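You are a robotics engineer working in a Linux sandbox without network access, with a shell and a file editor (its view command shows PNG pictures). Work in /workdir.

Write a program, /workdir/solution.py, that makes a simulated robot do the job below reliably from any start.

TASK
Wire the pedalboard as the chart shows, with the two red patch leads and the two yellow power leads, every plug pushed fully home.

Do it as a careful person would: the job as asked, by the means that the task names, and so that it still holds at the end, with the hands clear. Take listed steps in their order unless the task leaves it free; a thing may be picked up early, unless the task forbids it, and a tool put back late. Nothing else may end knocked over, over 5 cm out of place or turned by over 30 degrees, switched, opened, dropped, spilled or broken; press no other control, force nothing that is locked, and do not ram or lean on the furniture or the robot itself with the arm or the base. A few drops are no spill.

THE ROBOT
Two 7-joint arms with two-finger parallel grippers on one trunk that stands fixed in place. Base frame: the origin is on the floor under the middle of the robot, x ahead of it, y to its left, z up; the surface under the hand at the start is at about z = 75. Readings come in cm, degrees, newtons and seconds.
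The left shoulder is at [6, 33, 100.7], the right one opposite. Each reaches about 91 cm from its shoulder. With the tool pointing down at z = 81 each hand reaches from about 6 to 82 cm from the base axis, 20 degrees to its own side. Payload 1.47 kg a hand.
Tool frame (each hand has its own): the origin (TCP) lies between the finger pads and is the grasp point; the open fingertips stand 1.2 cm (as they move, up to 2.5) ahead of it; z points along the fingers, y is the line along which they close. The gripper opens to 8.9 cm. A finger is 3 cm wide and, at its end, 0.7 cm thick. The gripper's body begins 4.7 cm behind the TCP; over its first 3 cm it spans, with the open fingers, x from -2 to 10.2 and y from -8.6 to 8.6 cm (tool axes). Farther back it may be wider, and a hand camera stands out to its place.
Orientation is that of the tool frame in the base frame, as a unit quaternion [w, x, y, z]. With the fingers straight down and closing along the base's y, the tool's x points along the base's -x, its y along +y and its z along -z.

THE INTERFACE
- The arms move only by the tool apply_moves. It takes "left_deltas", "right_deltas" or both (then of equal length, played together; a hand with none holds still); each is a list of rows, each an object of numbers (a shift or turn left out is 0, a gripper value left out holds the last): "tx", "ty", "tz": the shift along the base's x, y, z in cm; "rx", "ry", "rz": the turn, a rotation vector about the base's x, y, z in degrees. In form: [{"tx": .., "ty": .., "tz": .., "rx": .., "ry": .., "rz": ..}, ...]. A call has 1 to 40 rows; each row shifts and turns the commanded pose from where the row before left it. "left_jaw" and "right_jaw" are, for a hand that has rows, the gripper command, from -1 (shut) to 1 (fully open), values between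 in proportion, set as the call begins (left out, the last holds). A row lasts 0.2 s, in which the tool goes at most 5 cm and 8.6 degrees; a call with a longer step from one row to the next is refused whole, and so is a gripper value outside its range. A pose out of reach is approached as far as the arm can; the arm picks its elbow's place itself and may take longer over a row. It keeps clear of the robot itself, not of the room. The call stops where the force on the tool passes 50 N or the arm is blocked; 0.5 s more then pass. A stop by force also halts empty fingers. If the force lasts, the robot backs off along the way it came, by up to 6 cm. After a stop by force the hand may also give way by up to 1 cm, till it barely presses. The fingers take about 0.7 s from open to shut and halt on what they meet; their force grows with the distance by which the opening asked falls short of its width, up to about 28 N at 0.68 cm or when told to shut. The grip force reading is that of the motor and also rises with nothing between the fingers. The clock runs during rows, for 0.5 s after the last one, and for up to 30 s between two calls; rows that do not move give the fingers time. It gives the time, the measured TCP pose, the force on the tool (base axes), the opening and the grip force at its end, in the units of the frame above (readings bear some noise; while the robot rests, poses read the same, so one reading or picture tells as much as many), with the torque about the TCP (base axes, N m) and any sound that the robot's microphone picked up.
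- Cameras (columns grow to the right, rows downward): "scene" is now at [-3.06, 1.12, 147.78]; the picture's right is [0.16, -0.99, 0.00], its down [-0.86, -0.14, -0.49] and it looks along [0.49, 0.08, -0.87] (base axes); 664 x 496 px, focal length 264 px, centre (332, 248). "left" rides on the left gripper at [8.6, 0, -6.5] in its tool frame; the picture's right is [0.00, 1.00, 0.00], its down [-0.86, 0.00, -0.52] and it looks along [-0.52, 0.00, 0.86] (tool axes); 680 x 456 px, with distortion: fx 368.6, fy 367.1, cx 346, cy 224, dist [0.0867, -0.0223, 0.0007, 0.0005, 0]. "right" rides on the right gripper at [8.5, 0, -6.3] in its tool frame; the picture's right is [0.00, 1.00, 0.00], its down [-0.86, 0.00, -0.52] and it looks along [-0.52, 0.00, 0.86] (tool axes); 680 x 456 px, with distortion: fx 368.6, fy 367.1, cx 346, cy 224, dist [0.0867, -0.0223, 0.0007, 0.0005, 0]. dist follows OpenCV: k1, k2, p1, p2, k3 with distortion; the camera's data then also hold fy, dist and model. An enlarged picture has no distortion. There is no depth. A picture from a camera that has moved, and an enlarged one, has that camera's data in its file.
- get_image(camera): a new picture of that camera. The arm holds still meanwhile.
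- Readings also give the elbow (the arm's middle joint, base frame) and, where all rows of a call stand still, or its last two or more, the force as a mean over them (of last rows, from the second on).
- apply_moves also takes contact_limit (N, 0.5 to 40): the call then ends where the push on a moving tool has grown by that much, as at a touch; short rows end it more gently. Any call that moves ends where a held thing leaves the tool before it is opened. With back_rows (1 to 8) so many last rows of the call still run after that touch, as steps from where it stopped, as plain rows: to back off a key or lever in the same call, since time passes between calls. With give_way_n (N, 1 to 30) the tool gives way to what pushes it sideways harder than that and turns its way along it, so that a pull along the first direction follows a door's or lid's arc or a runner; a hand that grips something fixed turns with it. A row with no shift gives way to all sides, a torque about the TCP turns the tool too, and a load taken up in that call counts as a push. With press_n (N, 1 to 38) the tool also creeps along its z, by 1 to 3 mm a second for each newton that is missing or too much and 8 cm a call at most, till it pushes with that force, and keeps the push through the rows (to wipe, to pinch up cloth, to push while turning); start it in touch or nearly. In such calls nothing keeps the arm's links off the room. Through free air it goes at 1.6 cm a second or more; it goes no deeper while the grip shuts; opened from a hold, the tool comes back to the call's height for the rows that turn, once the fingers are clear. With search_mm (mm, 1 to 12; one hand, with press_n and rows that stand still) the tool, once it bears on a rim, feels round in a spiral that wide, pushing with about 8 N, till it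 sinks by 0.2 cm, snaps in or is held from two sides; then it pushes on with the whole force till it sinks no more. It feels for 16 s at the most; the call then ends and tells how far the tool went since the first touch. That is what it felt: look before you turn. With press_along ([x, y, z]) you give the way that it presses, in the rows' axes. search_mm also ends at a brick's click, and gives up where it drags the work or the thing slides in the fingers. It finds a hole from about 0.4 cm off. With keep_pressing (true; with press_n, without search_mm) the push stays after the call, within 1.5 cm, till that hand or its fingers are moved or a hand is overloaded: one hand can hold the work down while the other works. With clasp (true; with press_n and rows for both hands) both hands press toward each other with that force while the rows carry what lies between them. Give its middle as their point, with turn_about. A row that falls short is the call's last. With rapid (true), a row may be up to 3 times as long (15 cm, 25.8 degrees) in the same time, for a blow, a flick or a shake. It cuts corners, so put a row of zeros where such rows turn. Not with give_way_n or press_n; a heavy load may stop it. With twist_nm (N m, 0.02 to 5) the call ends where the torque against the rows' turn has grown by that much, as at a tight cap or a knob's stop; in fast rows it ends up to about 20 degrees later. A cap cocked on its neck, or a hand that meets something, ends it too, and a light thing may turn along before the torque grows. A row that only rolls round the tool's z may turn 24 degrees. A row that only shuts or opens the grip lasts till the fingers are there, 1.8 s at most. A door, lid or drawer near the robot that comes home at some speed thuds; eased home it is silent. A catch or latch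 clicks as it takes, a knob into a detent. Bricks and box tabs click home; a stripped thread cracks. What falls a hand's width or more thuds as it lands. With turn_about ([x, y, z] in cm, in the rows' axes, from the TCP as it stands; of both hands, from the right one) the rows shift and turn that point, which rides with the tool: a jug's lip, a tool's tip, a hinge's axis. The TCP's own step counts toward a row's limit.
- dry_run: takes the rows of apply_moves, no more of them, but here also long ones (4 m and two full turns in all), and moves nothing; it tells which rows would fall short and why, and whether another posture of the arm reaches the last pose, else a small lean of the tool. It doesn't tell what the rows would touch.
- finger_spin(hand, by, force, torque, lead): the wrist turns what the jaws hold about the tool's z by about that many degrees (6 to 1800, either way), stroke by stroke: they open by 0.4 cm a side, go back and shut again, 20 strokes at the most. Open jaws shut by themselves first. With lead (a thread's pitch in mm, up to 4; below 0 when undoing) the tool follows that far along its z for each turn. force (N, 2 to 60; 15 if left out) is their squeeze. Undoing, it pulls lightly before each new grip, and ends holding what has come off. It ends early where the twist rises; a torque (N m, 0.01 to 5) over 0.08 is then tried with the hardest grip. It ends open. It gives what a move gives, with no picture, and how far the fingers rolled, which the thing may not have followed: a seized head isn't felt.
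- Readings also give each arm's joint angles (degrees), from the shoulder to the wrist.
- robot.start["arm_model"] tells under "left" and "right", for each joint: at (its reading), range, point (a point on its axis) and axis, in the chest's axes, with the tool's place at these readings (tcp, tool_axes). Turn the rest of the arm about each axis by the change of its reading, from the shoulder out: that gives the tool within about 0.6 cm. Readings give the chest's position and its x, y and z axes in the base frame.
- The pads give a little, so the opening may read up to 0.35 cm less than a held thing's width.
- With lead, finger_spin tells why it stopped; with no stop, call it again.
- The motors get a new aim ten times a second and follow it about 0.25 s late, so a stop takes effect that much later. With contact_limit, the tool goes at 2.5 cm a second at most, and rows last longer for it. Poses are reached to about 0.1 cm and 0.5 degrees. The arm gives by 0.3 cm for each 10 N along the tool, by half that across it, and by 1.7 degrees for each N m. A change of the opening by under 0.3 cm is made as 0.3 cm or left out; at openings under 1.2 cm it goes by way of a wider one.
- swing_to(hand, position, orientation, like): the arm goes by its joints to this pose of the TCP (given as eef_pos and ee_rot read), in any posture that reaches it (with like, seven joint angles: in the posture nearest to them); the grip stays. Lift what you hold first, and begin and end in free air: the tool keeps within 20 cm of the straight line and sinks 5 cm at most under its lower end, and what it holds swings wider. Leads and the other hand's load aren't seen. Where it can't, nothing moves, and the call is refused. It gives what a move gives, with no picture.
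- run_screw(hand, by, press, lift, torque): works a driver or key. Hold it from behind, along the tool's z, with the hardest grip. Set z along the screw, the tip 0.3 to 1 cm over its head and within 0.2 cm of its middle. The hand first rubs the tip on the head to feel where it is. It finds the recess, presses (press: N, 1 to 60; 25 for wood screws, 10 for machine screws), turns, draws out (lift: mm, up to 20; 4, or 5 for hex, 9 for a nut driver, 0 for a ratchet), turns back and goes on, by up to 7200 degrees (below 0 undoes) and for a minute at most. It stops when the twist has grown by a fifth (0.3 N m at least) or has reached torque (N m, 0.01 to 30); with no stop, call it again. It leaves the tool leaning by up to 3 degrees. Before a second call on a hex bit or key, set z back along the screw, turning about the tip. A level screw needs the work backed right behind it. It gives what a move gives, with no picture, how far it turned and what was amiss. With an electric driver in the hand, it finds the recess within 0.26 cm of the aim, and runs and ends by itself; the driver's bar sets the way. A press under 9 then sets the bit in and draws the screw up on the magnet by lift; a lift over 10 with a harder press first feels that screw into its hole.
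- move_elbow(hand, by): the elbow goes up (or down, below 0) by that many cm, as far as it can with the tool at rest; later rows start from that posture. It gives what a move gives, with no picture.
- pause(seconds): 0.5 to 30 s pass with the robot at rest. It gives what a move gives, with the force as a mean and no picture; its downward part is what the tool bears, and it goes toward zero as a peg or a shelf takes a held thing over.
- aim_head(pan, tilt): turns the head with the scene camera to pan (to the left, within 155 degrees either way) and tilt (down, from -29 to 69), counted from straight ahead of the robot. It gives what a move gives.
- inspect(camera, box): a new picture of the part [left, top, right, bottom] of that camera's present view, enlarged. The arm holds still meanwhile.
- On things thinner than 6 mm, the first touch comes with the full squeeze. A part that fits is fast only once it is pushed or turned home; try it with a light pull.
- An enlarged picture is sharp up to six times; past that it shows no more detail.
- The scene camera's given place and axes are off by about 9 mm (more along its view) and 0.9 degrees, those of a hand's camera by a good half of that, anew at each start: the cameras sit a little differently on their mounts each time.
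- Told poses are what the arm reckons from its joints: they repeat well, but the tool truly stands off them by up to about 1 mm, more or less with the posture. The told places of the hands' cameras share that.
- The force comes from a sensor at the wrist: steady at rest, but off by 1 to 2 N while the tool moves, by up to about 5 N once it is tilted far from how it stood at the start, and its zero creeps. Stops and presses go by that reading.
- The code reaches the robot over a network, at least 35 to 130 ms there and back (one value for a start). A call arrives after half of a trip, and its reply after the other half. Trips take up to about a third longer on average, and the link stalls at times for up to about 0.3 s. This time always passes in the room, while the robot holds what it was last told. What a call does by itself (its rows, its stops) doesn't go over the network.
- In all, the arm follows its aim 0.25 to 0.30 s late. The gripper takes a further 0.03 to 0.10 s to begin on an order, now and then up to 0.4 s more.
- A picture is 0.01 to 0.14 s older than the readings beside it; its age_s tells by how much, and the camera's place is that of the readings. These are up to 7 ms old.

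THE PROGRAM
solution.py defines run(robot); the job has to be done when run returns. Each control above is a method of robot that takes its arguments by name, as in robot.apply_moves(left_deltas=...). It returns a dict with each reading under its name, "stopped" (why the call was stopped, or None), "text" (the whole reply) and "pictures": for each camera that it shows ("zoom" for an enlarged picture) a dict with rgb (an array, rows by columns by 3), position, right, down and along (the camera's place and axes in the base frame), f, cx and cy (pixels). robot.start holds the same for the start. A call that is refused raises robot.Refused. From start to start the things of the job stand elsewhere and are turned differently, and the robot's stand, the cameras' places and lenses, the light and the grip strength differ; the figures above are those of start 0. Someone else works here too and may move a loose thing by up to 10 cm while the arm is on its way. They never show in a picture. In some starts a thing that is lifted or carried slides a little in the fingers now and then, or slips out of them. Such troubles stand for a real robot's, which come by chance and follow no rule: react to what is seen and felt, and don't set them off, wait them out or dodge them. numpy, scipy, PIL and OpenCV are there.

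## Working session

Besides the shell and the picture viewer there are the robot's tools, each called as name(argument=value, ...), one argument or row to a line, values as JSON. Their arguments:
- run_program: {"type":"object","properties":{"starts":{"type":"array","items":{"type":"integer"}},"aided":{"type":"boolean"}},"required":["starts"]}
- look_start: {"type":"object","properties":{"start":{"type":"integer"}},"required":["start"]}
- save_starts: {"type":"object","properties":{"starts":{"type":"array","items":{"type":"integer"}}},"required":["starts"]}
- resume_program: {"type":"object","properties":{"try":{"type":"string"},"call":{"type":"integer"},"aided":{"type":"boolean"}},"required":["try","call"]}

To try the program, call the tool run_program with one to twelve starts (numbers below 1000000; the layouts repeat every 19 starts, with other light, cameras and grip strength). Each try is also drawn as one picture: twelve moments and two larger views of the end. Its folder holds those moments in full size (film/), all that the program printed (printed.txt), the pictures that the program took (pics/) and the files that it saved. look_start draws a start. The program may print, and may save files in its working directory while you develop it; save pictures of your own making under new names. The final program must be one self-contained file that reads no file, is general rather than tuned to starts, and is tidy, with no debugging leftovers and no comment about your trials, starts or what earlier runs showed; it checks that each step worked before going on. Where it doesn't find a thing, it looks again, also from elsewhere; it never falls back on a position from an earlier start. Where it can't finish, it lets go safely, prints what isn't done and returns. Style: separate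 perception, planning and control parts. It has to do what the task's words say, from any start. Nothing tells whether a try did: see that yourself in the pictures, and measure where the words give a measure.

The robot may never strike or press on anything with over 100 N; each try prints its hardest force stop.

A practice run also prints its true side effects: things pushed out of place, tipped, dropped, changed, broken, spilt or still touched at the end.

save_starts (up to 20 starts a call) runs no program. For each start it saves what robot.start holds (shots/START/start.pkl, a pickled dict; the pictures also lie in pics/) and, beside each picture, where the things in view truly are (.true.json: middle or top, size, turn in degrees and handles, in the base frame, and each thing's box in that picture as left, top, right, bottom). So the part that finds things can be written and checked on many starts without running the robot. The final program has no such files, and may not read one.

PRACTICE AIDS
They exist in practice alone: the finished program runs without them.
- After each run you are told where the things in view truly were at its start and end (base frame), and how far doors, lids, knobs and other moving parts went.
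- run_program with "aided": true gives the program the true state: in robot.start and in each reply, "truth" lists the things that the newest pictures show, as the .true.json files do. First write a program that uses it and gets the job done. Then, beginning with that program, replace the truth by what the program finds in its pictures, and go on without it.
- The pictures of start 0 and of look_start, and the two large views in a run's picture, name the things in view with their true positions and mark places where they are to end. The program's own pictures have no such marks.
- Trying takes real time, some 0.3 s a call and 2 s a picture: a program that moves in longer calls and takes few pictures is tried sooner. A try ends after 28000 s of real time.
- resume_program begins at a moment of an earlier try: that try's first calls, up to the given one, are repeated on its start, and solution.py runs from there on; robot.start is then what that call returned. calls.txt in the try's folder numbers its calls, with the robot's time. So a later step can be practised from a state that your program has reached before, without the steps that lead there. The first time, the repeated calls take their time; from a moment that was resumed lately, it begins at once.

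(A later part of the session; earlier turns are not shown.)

run_program(
  starts=[30,31,32,33,34,35,36,37],
  aided=true,
)

```text
start 30: the program ran to its end; ended at 53 s after 50 calls; force stops 0; side effects: none; picture: runs/012_start30/film.png
truly, at the start (base frame, cm): red patch lead middle [42.5, 7.8, 75.4]; jack plug middle [45.2, -1.5, 75.7], turned 178.0 degrees; jack plug middle [39.2, -1.2, 75.7], turned 178.0 degrees; red patch lead middle [41.3, -23.0, 75.4]; jack plug middle [40.0, -13.4, 75.7], turned -11.0 degrees; jack plug middle [45.9, -14.6, 75.7], turned -11.0 degrees; yellow power lead middle [37.4, 18.9, 75.2]; power plug middle [36.6, 7.1, 75.5], turned 161.0 degrees; power plug middle [30.9, 9.0, 75.5], turned 161.0 degrees; yellow power lead middle [26.7, -20.2, 75.1]; power plug middle [29.5, -8.7, 75.5], turned -29.0 degrees; power plug middle [34.8, -11.6, 75.5], turned -29.0 degrees; pedalboard middle [57.7, -9.7, 79.7], turned -84.0 degrees; purple key switch middle [45.7, -52.8, 76.5], turned -180.0 degrees; orange key switch middle [54.1, -52.8, 76.5], turned -90.0 degrees
truly, at the end (base frame, cm): red patch lead middle [42.5, 7.8, 75.4]; jack plug middle [45.2, -1.5, 75.7], turned 178.0 degrees; jack plug middle [39.2, -1.2, 75.7], turned 178.0 degrees; red patch lead middle [41.3, -23.0, 75.4]; jack plug middle [40.0, -13.4, 75.7], turned -11.0 degrees; jack plug middle [45.9, -14.6, 75.7], turned -11.0 degrees; yellow power lead middle [37.4, 18.9, 75.2]; power plug middle [36.6, 7.1, 75.5], turned 161.0 degrees; power plug middle [30.9, 9.0, 75.5], turned 161.0 degrees; yellow power lead middle [26.7, -20.2, 75.1]; power plug middle [29.5, -8.7, 75.5], turned -29.0 degrees; power plug middle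 [34.8, -11.6, 75.5], turned -29.0 degrees; purple key switch middle [45.7, -52.8, 76.5], turned -180.0 degrees; blue key switch middle [49.9, -57.2, 76.5], turned 0.0 degrees; switch rack middle [49.9, -55.0, 75.5], turned -90.0 degrees; orange key switch middle [54.1, -52.8, 76.5], turned -90.0 degrees

start 31: the program ran to its end; ended at 58 s after 50 calls; force stops 0; side effects: none; picture: runs/012_start31/film.png
truly, at the start (base frame, cm): red patch lead middle [52.0, 30.3, 75.4]; jack plug middle [55.5, 21.3, 75.7], turned -177.0 degrees; jack plug middle [49.5, 20.9, 75.7], turned -177.0 degrees; red patch lead middle [51.7, -5.9, 75.5]; jack plug middle [49.8, 3.6, 75.7], turned -6.0 degrees; jack plug middle [56.0, 2.8, 75.7], turned -7.0 degrees; yellow power lead middle [38.8, 37.0, 75.2]; power plug middle [47.5, 29.0, 75.5], turned -147.0 degrees; power plug middle [42.5, 25.7, 75.5], turned -147.0 degrees; yellow power lead middle [47.4, 1.8, 75.2]; power plug middle [45.0, 13.4, 75.5], turned -3.0 degrees; power plug middle [51.0, 13.1, 75.5], turned -3.0 degrees; pedalboard middle [65.3, 9.2, 79.7], turned -89.0 degrees; purple key switch middle [55.7, -32.8, 76.5], turned -180.0 degrees
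truly, at the end (base frame, cm): red patch lead middle [52.0, 30.3, 75.4]; jack plug middle [55.5, 21.3, 75.7], turned -177.0 degrees; jack plug middle [49.5, 20.9, 75.7], turned -177.0 degrees; red patch lead middle [51.7, -5.9, 75.5]; jack plug middle [49.8, 3.6, 75.7], turned -6.0 degrees; jack plug middle [56.0, 2.8, 75.7], turned -7.0 degrees; yellow power lead middle [38.8, 37.0, 75.2]; power plug middle [47.5, 29.0, 75.5], turned -147.0 degrees; power plug middle [42.5, 25.7, 75.5], turned -147.0 degrees; yellow power lead middle [47.4, 1.8, 75.2]; power plug middle [45.0, 13.4, 75.5], turned -3.0 degrees; power plug middle [51.0, 13.1, 75.5], turned -3.0 degrees; purple key switch middle [55.7, -32.8, 76.5], turned -180.0 degrees; keypad case middle [60.9, -51.0, 76.7], turned -90.0 degrees; blue key switch middle [59.9, -37.2, 76.5], turned 0.0 degrees

start 32: the program ran to its end; ended at 54 s after 50 calls; force stops 0; side effects: none; picture: runs/012_start32/film.png
truly, at the start (base frame, cm): red patch lead middle [50.2, 14.9, 75.4]; jack plug middle [56.7, 7.8, 75.7], turned -155.0 degrees; jack plug middle [51.3, 5.3, 75.7], turned -155.0 degrees; red patch lead middle [51.2, -26.3, 75.4]; jack plug middle [50.8, -16.7, 75.7], turned -16.0 degrees; jack plug middle [56.6, -18.3, 75.7], turned -16.0 degrees; yellow power lead middle [40.4, 17.2, 75.2]; power plug middle [45.8, 6.7, 75.5], turned -167.0 degrees; power plug middle [40.0, 5.4, 75.5], turned -167.0 degrees; yellow power lead middle [48.6, -16.6, 75.2]; power plug middle [47.9, -6.8, 75.5], turned 14.0 degrees; power plug middle [53.7, -5.4, 75.5], turned 14.0 degrees; pedalboard middle [68.2, -9.9, 79.7], turned -89.0 degrees
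truly, at the end (base frame, cm): red patch lead middle [50.2, 14.9, 75.4]; jack plug middle [56.7, 7.8, 75.7], turned -155.0 degrees; jack plug middle [51.3, 5.3, 75.7], turned -155.0 degrees; red patch lead middle [51.2, -26.3, 75.4]; jack plug middle [50.8, -16.7, 75.7], turned -16.0 degrees; jack plug middle [56.6, -18.3, 75.7], turned -16.0 degrees; yellow power lead middle [40.4, 17.2, 75.2]; power plug middle [45.8, 6.7, 75.5], turned -167.0 degrees; power plug middle [40.0, 5.4, 75.5], turned -167.0 degrees; yellow power lead middle [48.6, -16.6, 75.2]; power plug middle [47.9, -6.8, 75.5], turned 14.0 degrees; power plug middle [53.7, -5.4, 75.5], turned 14.0 degrees; purple key switch middle [55.7, -52.8, 76.5], turned -180.0 degrees; blue key switch middle [59.9, -57.2, 76.5], turned 0.0 degrees; switch rack middle [59.9, -55.0, 75.5], turned -90.0 degrees

start 33: the program ran to its end; ended at 57 s after 50 calls; force stops 0; side effects: none; picture: runs/012_start33/film.png
truly, at the start (base frame, cm): red patch lead middle [57.6, 33.2, 75.4]; jack plug middle [57.5, 23.6, 75.7], turned 161.0 degrees; jack plug middle [51.8, 25.5, 75.7], turned 161.0 degrees; red patch lead middle [54.8, -5.2, 75.5]; jack plug middle [52.1, 4.1, 75.7], turned -2.0 degrees; jack plug middle [58.0, 3.9, 75.7], turned -1.0 degrees; yellow power lead middle [47.6, 28.7, 75.2]; power plug middle [47.5, 16.9, 75.5], turned 165.0 degrees; power plug middle [41.7, 18.4, 75.5], turned 165.0 degrees; yellow power lead middle [52.7, -16.0, 75.2]; power plug middle [47.1, -5.6, 75.5], turned 14.0 degrees; power plug middle [52.9, -4.2, 75.5], turned 14.0 degrees; purple key switch middle [55.7, -32.8, 76.5], turned -180.0 degrees; pedalboard middle [66.9, 10.6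, 79.7], turned -90.0 degrees
truly, at the end (base frame, cm): red patch lead middle [57.6, 33.2, 75.4]; jack plug middle [57.5, 23.6, 75.7], turned 161.0 degrees; jack plug middle [51.8, 25.5, 75.7], turned 161.0 degrees; red patch lead middle [54.8, -5.2, 75.5]; jack plug middle [52.1, 4.1, 75.7], turned -2.0 degrees; jack plug middle [58.0, 3.9, 75.7], turned -1.0 degrees; yellow power lead middle [47.6, 28.7, 75.2]; power plug middle [47.5, 16.9, 75.5], turned 165.0 degrees; power plug middle [41.7, 18.4, 75.5], turned 165.0 degrees; yellow power lead middle [52.7, -16.0, 75.2]; power plug middle [47.1, -5.6, 75.5], turned 14.0 degrees; power plug middle [52.9, -4.2, 75.5], turned 14.0 degrees; purple key switch middle [55.7, -32.8, 76.5], turned -180.0 degrees; keypad case middle [60.9, -51.0, 76.7], turned -90.0 degrees; blue key switch middle [59.9, -37.2, 76.5], turned 0.0 degrees

start 34: the program ran to its end; ended at 56 s after 50 calls; force stops 0; side effects: none; picture: runs/012_start34/film.png
truly, at the start (base frame, cm): red patch lead middle [45.2, 20.3, 75.4]; jack plug middle [50.9, 12.5, 75.7], turned -162.0 degrees; jack plug middle [45.2, 10.6, 75.7], turned -162.0 degrees; red patch lead middle [50.7, -14.2, 75.4]; jack plug middle [45.4, -6.1, 75.7], turned 15.0 degrees; jack plug middle [51.2, -4.5, 75.7], turned 15.0 degrees; yellow power lead middle [33.5, 23.7, 75.2]; power plug middle [40.1, 14.0, 75.5], turned -160.0 degrees; power plug middle [34.5, 11.9, 75.5], turned -160.0 degrees; yellow power lead middle [38.5, -24.4, 75.2]; power plug middle [35.7, -12.9, 75.5], turned -1.0 degrees; power plug middle [41.7, -13.1, 75.5], turned -1.0 degrees; pedalboard middle [61.7, 1.6, 79.7], turned -87.0 degrees; purple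 key switch middle [50.7, -42.8, 76.5], turned -180.0 degrees; orange key switch middle [59.1, -42.8, 76.5], turned -90.0 degrees; switch rack middle [54.9, -45.0, 75.5], turned -90.0 degrees
truly, at the end (base frame, cm): red patch lead middle [45.2, 20.3, 75.4]; jack plug middle [50.9, 12.5, 75.7], turned -162.0 degrees; jack plug middle [45.2, 10.6, 75.7], turned -162.0 degrees; red patch lead middle [50.7, -14.2, 75.4]; jack plug middle [45.4, -6.1, 75.7], turned 15.0 degrees; jack plug middle [51.2, -4.5, 75.7], turned 15.0 degrees; yellow power lead middle [33.5, 23.7, 75.2]; power plug middle [40.1, 14.0, 75.5], turned -160.0 degrees; power plug middle [34.5, 11.9, 75.5], turned -160.0 degrees; yellow power lead middle [38.5, -24.4, 75.2]; power plug middle [35.7, -12.9, 75.5], turned -1.0 degrees; power plug middle [41.7, -13.1, 75.5], turned -1.0 degrees; purple key switch middle [50.7, -42.8, 76.5], turned -180.0 degrees; blue key switch middle [54.9, -47.2, 76.5], turned 0.0 degrees; switch rack middle [54.9, -45.0, 75.5], turned -90.0 degrees; keypad case middle [55.9, -61.0, 76.7], turned -90.0 degrees

start 35: the program ran to its end; ended at 52 s after 50 calls; force stops 0; side effects: none; picture: runs/012_start35/film.png
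truly, at the start (base frame, cm): red patch lead middle [49.1, 6.2, 75.4]; jack plug middle [52.7, -2.8, 75.7], turned -176.0 degrees; jack plug middle [46.7, -3.2, 75.7], turned -176.0 degrees; red patch lead middle [50.1, -29.1, 75.4]; jack plug middle [45.1, -20.9, 75.7], turned 13.0 degrees; jack plug middle [51.0, -19.5, 75.7], turned 13.0 degrees; yellow power lead middle [37.2, 16.7, 75.2]; power plug middle [40.0, 5.2, 75.5], turned 179.0 degrees; power plug middle [34.0, 5.4, 75.5], turned 179.0 degrees; yellow power lead middle [39.8, -23.0, 75.2]; power plug middle [39.7, -11.5, 75.5], turned -8.0 degrees; power plug middle [45.7, -12.4, 75.5], turned -8.0 degrees; purple key switch middle [50.7, -52.8, 76.5], turned -180.0 degrees; orange key switch middle [59.1, -52.8, 76.5], turned -90.0 degrees; pedalboard middle [63.1, -9.4, 79.7], turned -92.0 degrees; switch rack middle [54.9, -55.0, 75.5], turned -90.0 degrees
truly, at the end (base frame, cm): red patch lead middle [49.1, 6.2, 75.4]; jack plug middle [52.7, -2.8, 75.7], turned -176.0 degrees; jack plug middle [46.7, -3.2, 75.7], turned -176.0 degrees; red patch lead middle [50.1, -29.1, 75.4]; jack plug middle [45.1, -20.9, 75.7], turned 13.0 degrees; jack plug middle [51.0, -19.5, 75.7], turned 13.0 degrees; yellow power lead middle [37.2, 16.7, 75.2]; power plug middle [40.0, 5.2, 75.5], turned 179.0 degrees; power plug middle [34.0, 5.4, 75.5], turned 179.0 degrees; yellow power lead middle [39.8, -23.0, 75.2]; power plug middle [39.7, -11.5, 75.5], turned -8.0 degrees; power plug middle [45.7, -12.4, 75.5], turned -8.0 degrees; purple key switch middle [50.7, -52.8, 76.5], turned -180.0 degrees; blue key switch middle [54.9, -57.2, 76.5], turned 0.0 degrees; switch rack middle [54.9, -55.0, 75.5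], turned -90.0 degrees; orange key switch middle [59.1, -52.8, 76.5], turned -90.0 degrees

start 36: the program ran to its end; ended at 53 s after 50 calls; force stops 0; side effects: none; picture: runs/012_start36/film.png
truly, at the start (base frame, cm): red patch lead middle [43.6, 20.7, 75.4]; jack plug middle [46.8, 11.6, 75.7], turned -179.0 degrees; jack plug middle [40.8, 11.5, 75.7], turned -179.0 degrees; red patch lead middle [42.2, -14.4, 75.4]; jack plug middle [39.9, -5.0, 75.7], turned -4.0 degrees; jack plug middle [45.9, -5.5, 75.7], turned -4.0 degrees; yellow power lead middle [30.1, 17.9, 75.2]; power plug middle [34.1, 6.7, 75.5], turned -175.0 degrees; power plug middle [28.1, 6.2, 75.5], turned -175.0 degrees; yellow power lead middle [31.3, -14.4, 75.2]; power plug middle [27.5, -3.2, 75.5], turned 4.0 degrees; power plug middle [33.5, -2.8, 75.5], turned 4.0 degrees; pedalboard middle [57.5, -2.5, 79.7], turned -93.0 degrees
truly, at the end (base frame, cm): red patch lead middle [43.6, 20.7, 75.4]; jack plug middle [46.8, 11.6, 75.7], turned -179.0 degrees; jack plug middle [40.8, 11.5, 75.7], turned -179.0 degrees; red patch lead middle [42.2, -14.4, 75.4]; jack plug middle [39.9, -5.0, 75.7], turned -4.0 degrees; jack plug middle [45.9, -5.5, 75.7], turned -4.0 degrees; yellow power lead middle [30.1, 17.9, 75.2]; power plug middle [34.1, 6.7, 75.5], turned -175.0 degrees; power plug middle [28.1, 6.2, 75.5], turned -175.0 degrees; yellow power lead middle [31.3, -14.4, 75.2]; power plug middle [27.5, -3.2, 75.5], turned 4.0 degrees; power plug middle [33.5, -2.8, 75.5], turned 4.0 degrees; purple key switch middle [45.7, -42.8, 76.5], turned -180.0 degrees; blue key switch middle [49.9, -47.2, 76.5], turned 0.0 degrees; switch rack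 middle [49.9, -45.0, 75.5], turned -90.0 degrees; orange key switch middle [54.1, -42.8, 76.5], turned -90.0 degrees

start 37: the program ran to its end; ended at 52 s after 50 calls; force stops 0; side effects: none; picture: runs/012_start37/film.png
truly, at the start (base frame, cm): red patch lead middle [47.2, 23.9, 75.4]; jack plug middle [47.7, 14.3, 75.7], turned 165.0 degrees; jack plug middle [41.9, 15.8, 75.7], turned 165.0 degrees; red patch lead middle [48.7, -5.7, 75.4]; jack plug middle [41.9, 1.2, 75.7], turned 26.0 degrees; jack plug middle [47.3, 3.9, 75.7], turned 26.0 degrees; yellow power lead middle [33.7, 20.0, 75.2]; power plug middle [36.8, 8.6, 75.5], turned -180.0 degrees; power plug middle [30.8, 8.6, 75.5], turned -180.0 degrees; yellow power lead middle [34.7, -21.1, 75.2]; power plug middle [30.5, -10.0, 75.5], turned 6.0 degrees; power plug middle [36.5, -9.4, 75.5], turned 6.0 degrees; pedalboard middle [58.0, 4.1, 79.7], turned -88.0 degrees; purple key switch middle [45.7, -42.8, 76.5], turned -180.0 degrees; orange key switch middle [54.1, -42.8, 76.5], turned -90.0 degrees; switch rack middle [49.9, -45.0, 75.5], turned -90.0 degrees
truly, at the end (base frame, cm): red patch lead middle [47.2, 23.9, 75.4]; jack plug middle [47.7, 14.3, 75.7], turned 165.0 degrees; jack plug middle [41.9, 15.8, 75.7], turned 165.0 degrees; red patch lead middle [48.7, -5.7, 75.4]; jack plug middle [41.9, 1.2, 75.7], turned 26.0 degrees; jack plug middle [47.3, 3.9, 75.7], turned 26.0 degrees; yellow power lead middle [33.7, 20.0, 75.2]; power plug middle [36.8, 8.6, 75.5], turned -180.0 degrees; power plug middle [30.8, 8.6, 75.5], turned -180.0 degrees; yellow power lead middle [34.7, -21.1, 75.2]; power plug middle [30.5, -10.0, 75.5], turned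 6.0 degrees; power plug middle [36.5, -9.4, 75.5], turned 6.0 degrees; purple key switch middle [45.7, -42.8, 76.5], turned -180.0 degrees; blue key switch middle [49.9, -47.2, 76.5], turned 0.0 degrees; switch rack middle [49.9, -45.0, 75.5], turned -90.0 degrees; orange key switch middle [54.1, -42.8, 76.5], turned -90.0 degrees
```

```bash
cd /workdir; ls runs; du -sh runs
```

```text
002_start0
003_start0
004_start0
005_start0
006_start0
007_start0
008_start0
009_start19
010_start19
010_start20
011_start21
011_start22
011_start23
011_start24
011_start25
011_start26
011_start27
011_start28
011_start29
012_start30
012_start31
012_start32
012_start33
012_start34
012_start35
012_start36
012_start37
576M	runs
```

```bash
cd /workdir/w; cat > data.py <<'E'
import pickle,glob,cv2,numpy as np
def load(n):
    f=glob.glob(f'/workdir/runs/01[012]_start{n+19}/data.pkl')[0]
    L=pickle.load(open(f,'rb'))
    for t,r,p in L: p['rgb']=cv2.imdecode(p['rgb'],1)
    return L
def sheet(ims,cols,out='t.png',size=None):
    if size: ims=[cv2.resize(i,size,interpolation=cv2.INTER_AREA) for i in ims]
    h=max(i.shape[0] for i in ims);w=max(i.shape[1] for i in ims)
    ims=[np.pad(i if i.ndim==3 else np.dstack([i]*3),((0,h-i.shape[0]),(0,w-i.shape[1]),(0,0))) for i in ims]
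    while len(ims)%cols: ims.append(ims[0]*0)
    cv2.imwrite(out,np.clip(np.vstack([np.hstack(ims[k:k+cols]) for k in range(0,len(ims),cols)]),0,255).astype(np.uint8)[:,:,::-1])
E
python3 - <<'E'
from data import *
D=[load(n) for n in range(19)]
print([(t,p['rgb'].shape,round(p['f'])) for t,r,p in D[0]])
print([(t,p['rgb'].shape,round(p['f'])) for t,r,p in D[13]][:6])
sheet([[p['rgb'] for t,r,p in L if t=='chart'][0] for L in D],5,size=(400,260))
E
```

```text
[('scene', (496, 664, 3), 288), ('chart', (496, 664, 3), 832), ('board', (496, 664, 3), 934), ('tile', (496, 664, 3), 1243), ('tile', (496, 664, 3), 1232), ('tile', (496, 664, 3), 1222), ('cal_left', (456, 680, 3), 369), ('cal_left', (456, 680, 3), 369), ('cal_left', (456, 680, 3), 369), ('cal_left', (456, 680, 3), 369), ('cal_left', (456, 680, 3), 369), ('cal_left', (456, 680, 3), 369), ('top_left', (456, 680, 3), 369), ('top_left', (456, 680, 3), 369), ('top_left', (456, 680, 3), 369), ('top_left', (456, 680, 3), 369), ('cal_right', (456, 680, 3), 369), ('cal_right', (456, 680, 3), 369), ('cal_right', (456, 680, 3), 369), ('cal_right', (456, 680, 3), 369), ('cal_right', (456, 680, 3), 369), ('cal_right', (456, 680, 3), 369), ('top_right', (456, 680, 3), 369), ('top_right', (456, 680, 3), 369), ('top_right', (456, 680, 3), 369), ('top_right', (456, 680, 3), 369)]
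[('scene', (496, 664, 3), 329), ('chart', (496, 664, 3), 984), ('board', (496, 664, 3), 1055), ('tile', (496, 664, 3), 1419), ('tile', (496, 664, 3), 1444), ('tile', (496, 664, 3), 1470)]
```

View /workdir/w/t.png

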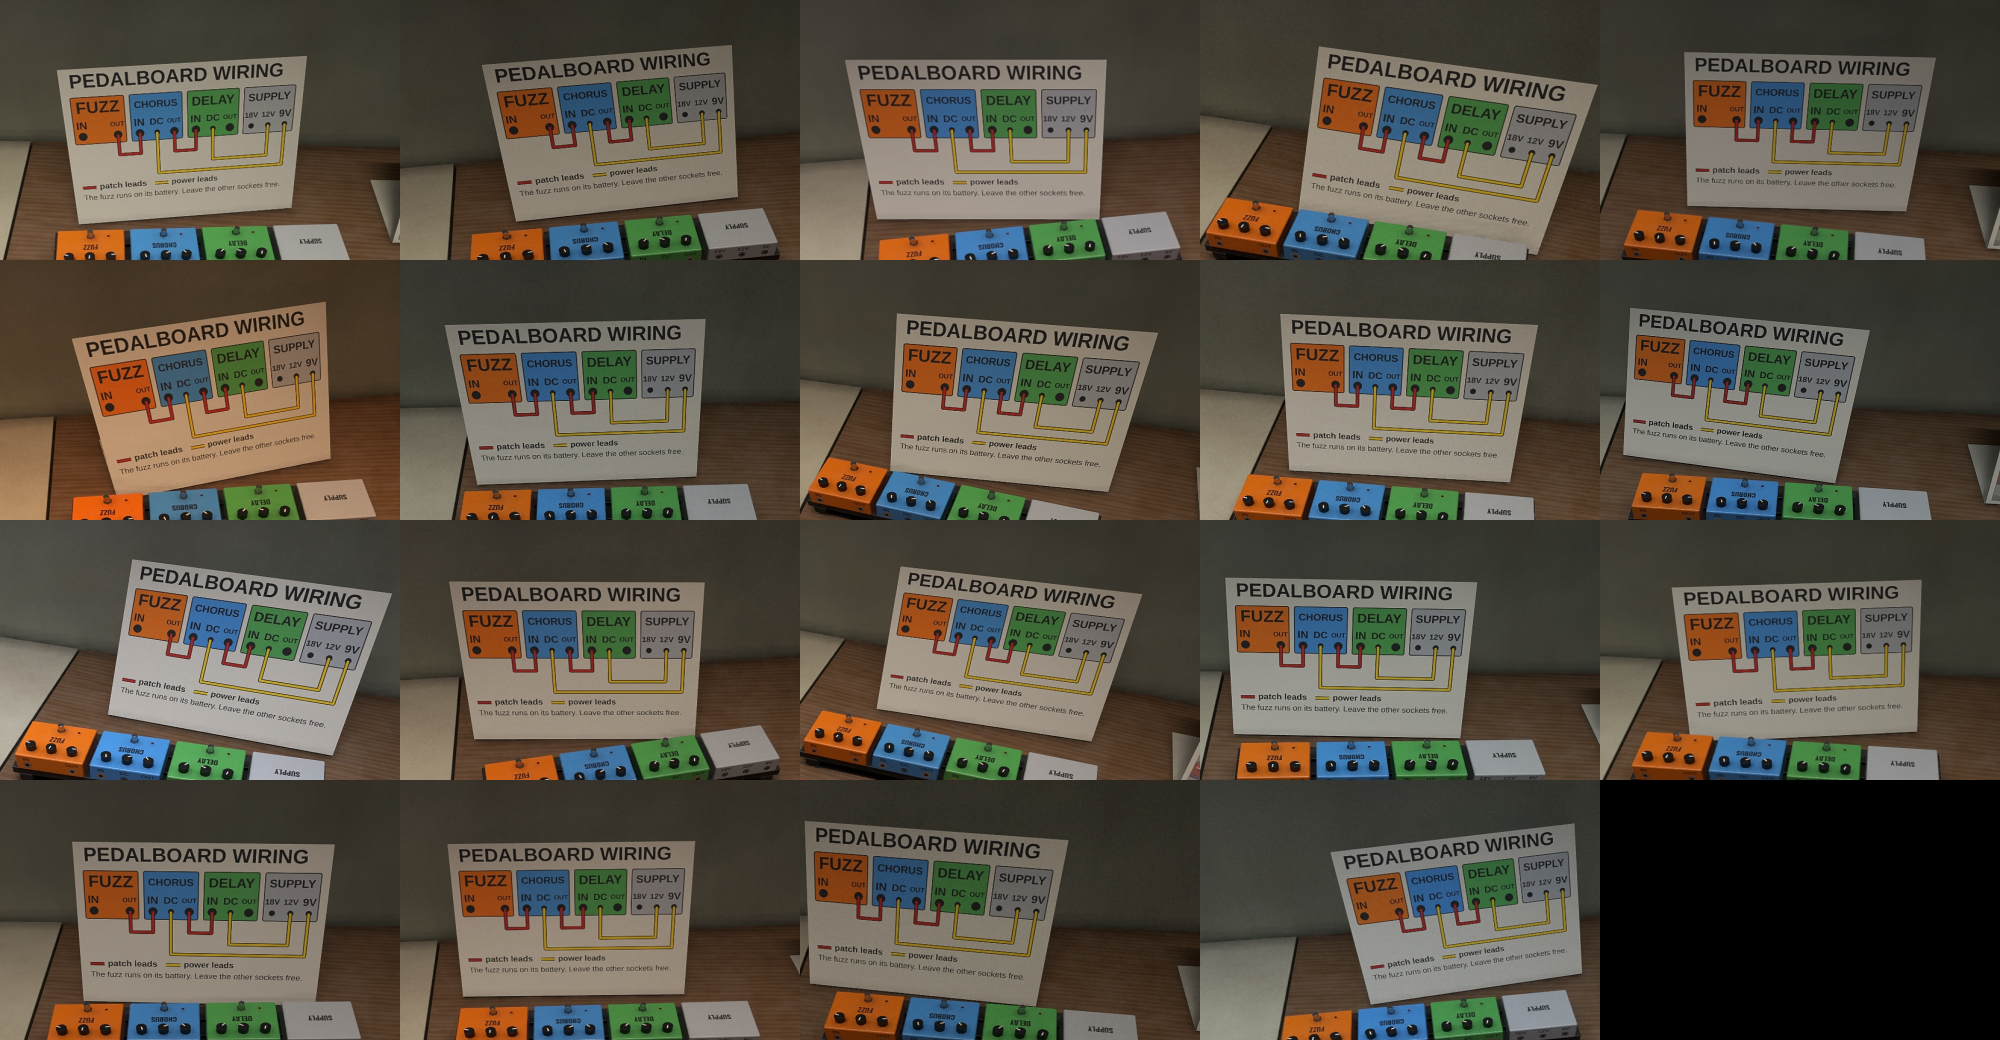

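```bash
cd /workdir/w; python3 - <<'E'
from data import *
D=[load(n) for n in range(19)]
sheet([[p['rgb'] for t,r,p in L if t=='cal_right'][0][130:300] for L in D],3)
sheet([[p['rgb'] for t,r,p in D[n] if t in('tile','board')][k] for n in (1,5,10) for k in (0,3,2,1)],4,'t2.png',size=(498,372))
E
```

```text
(no output)
```

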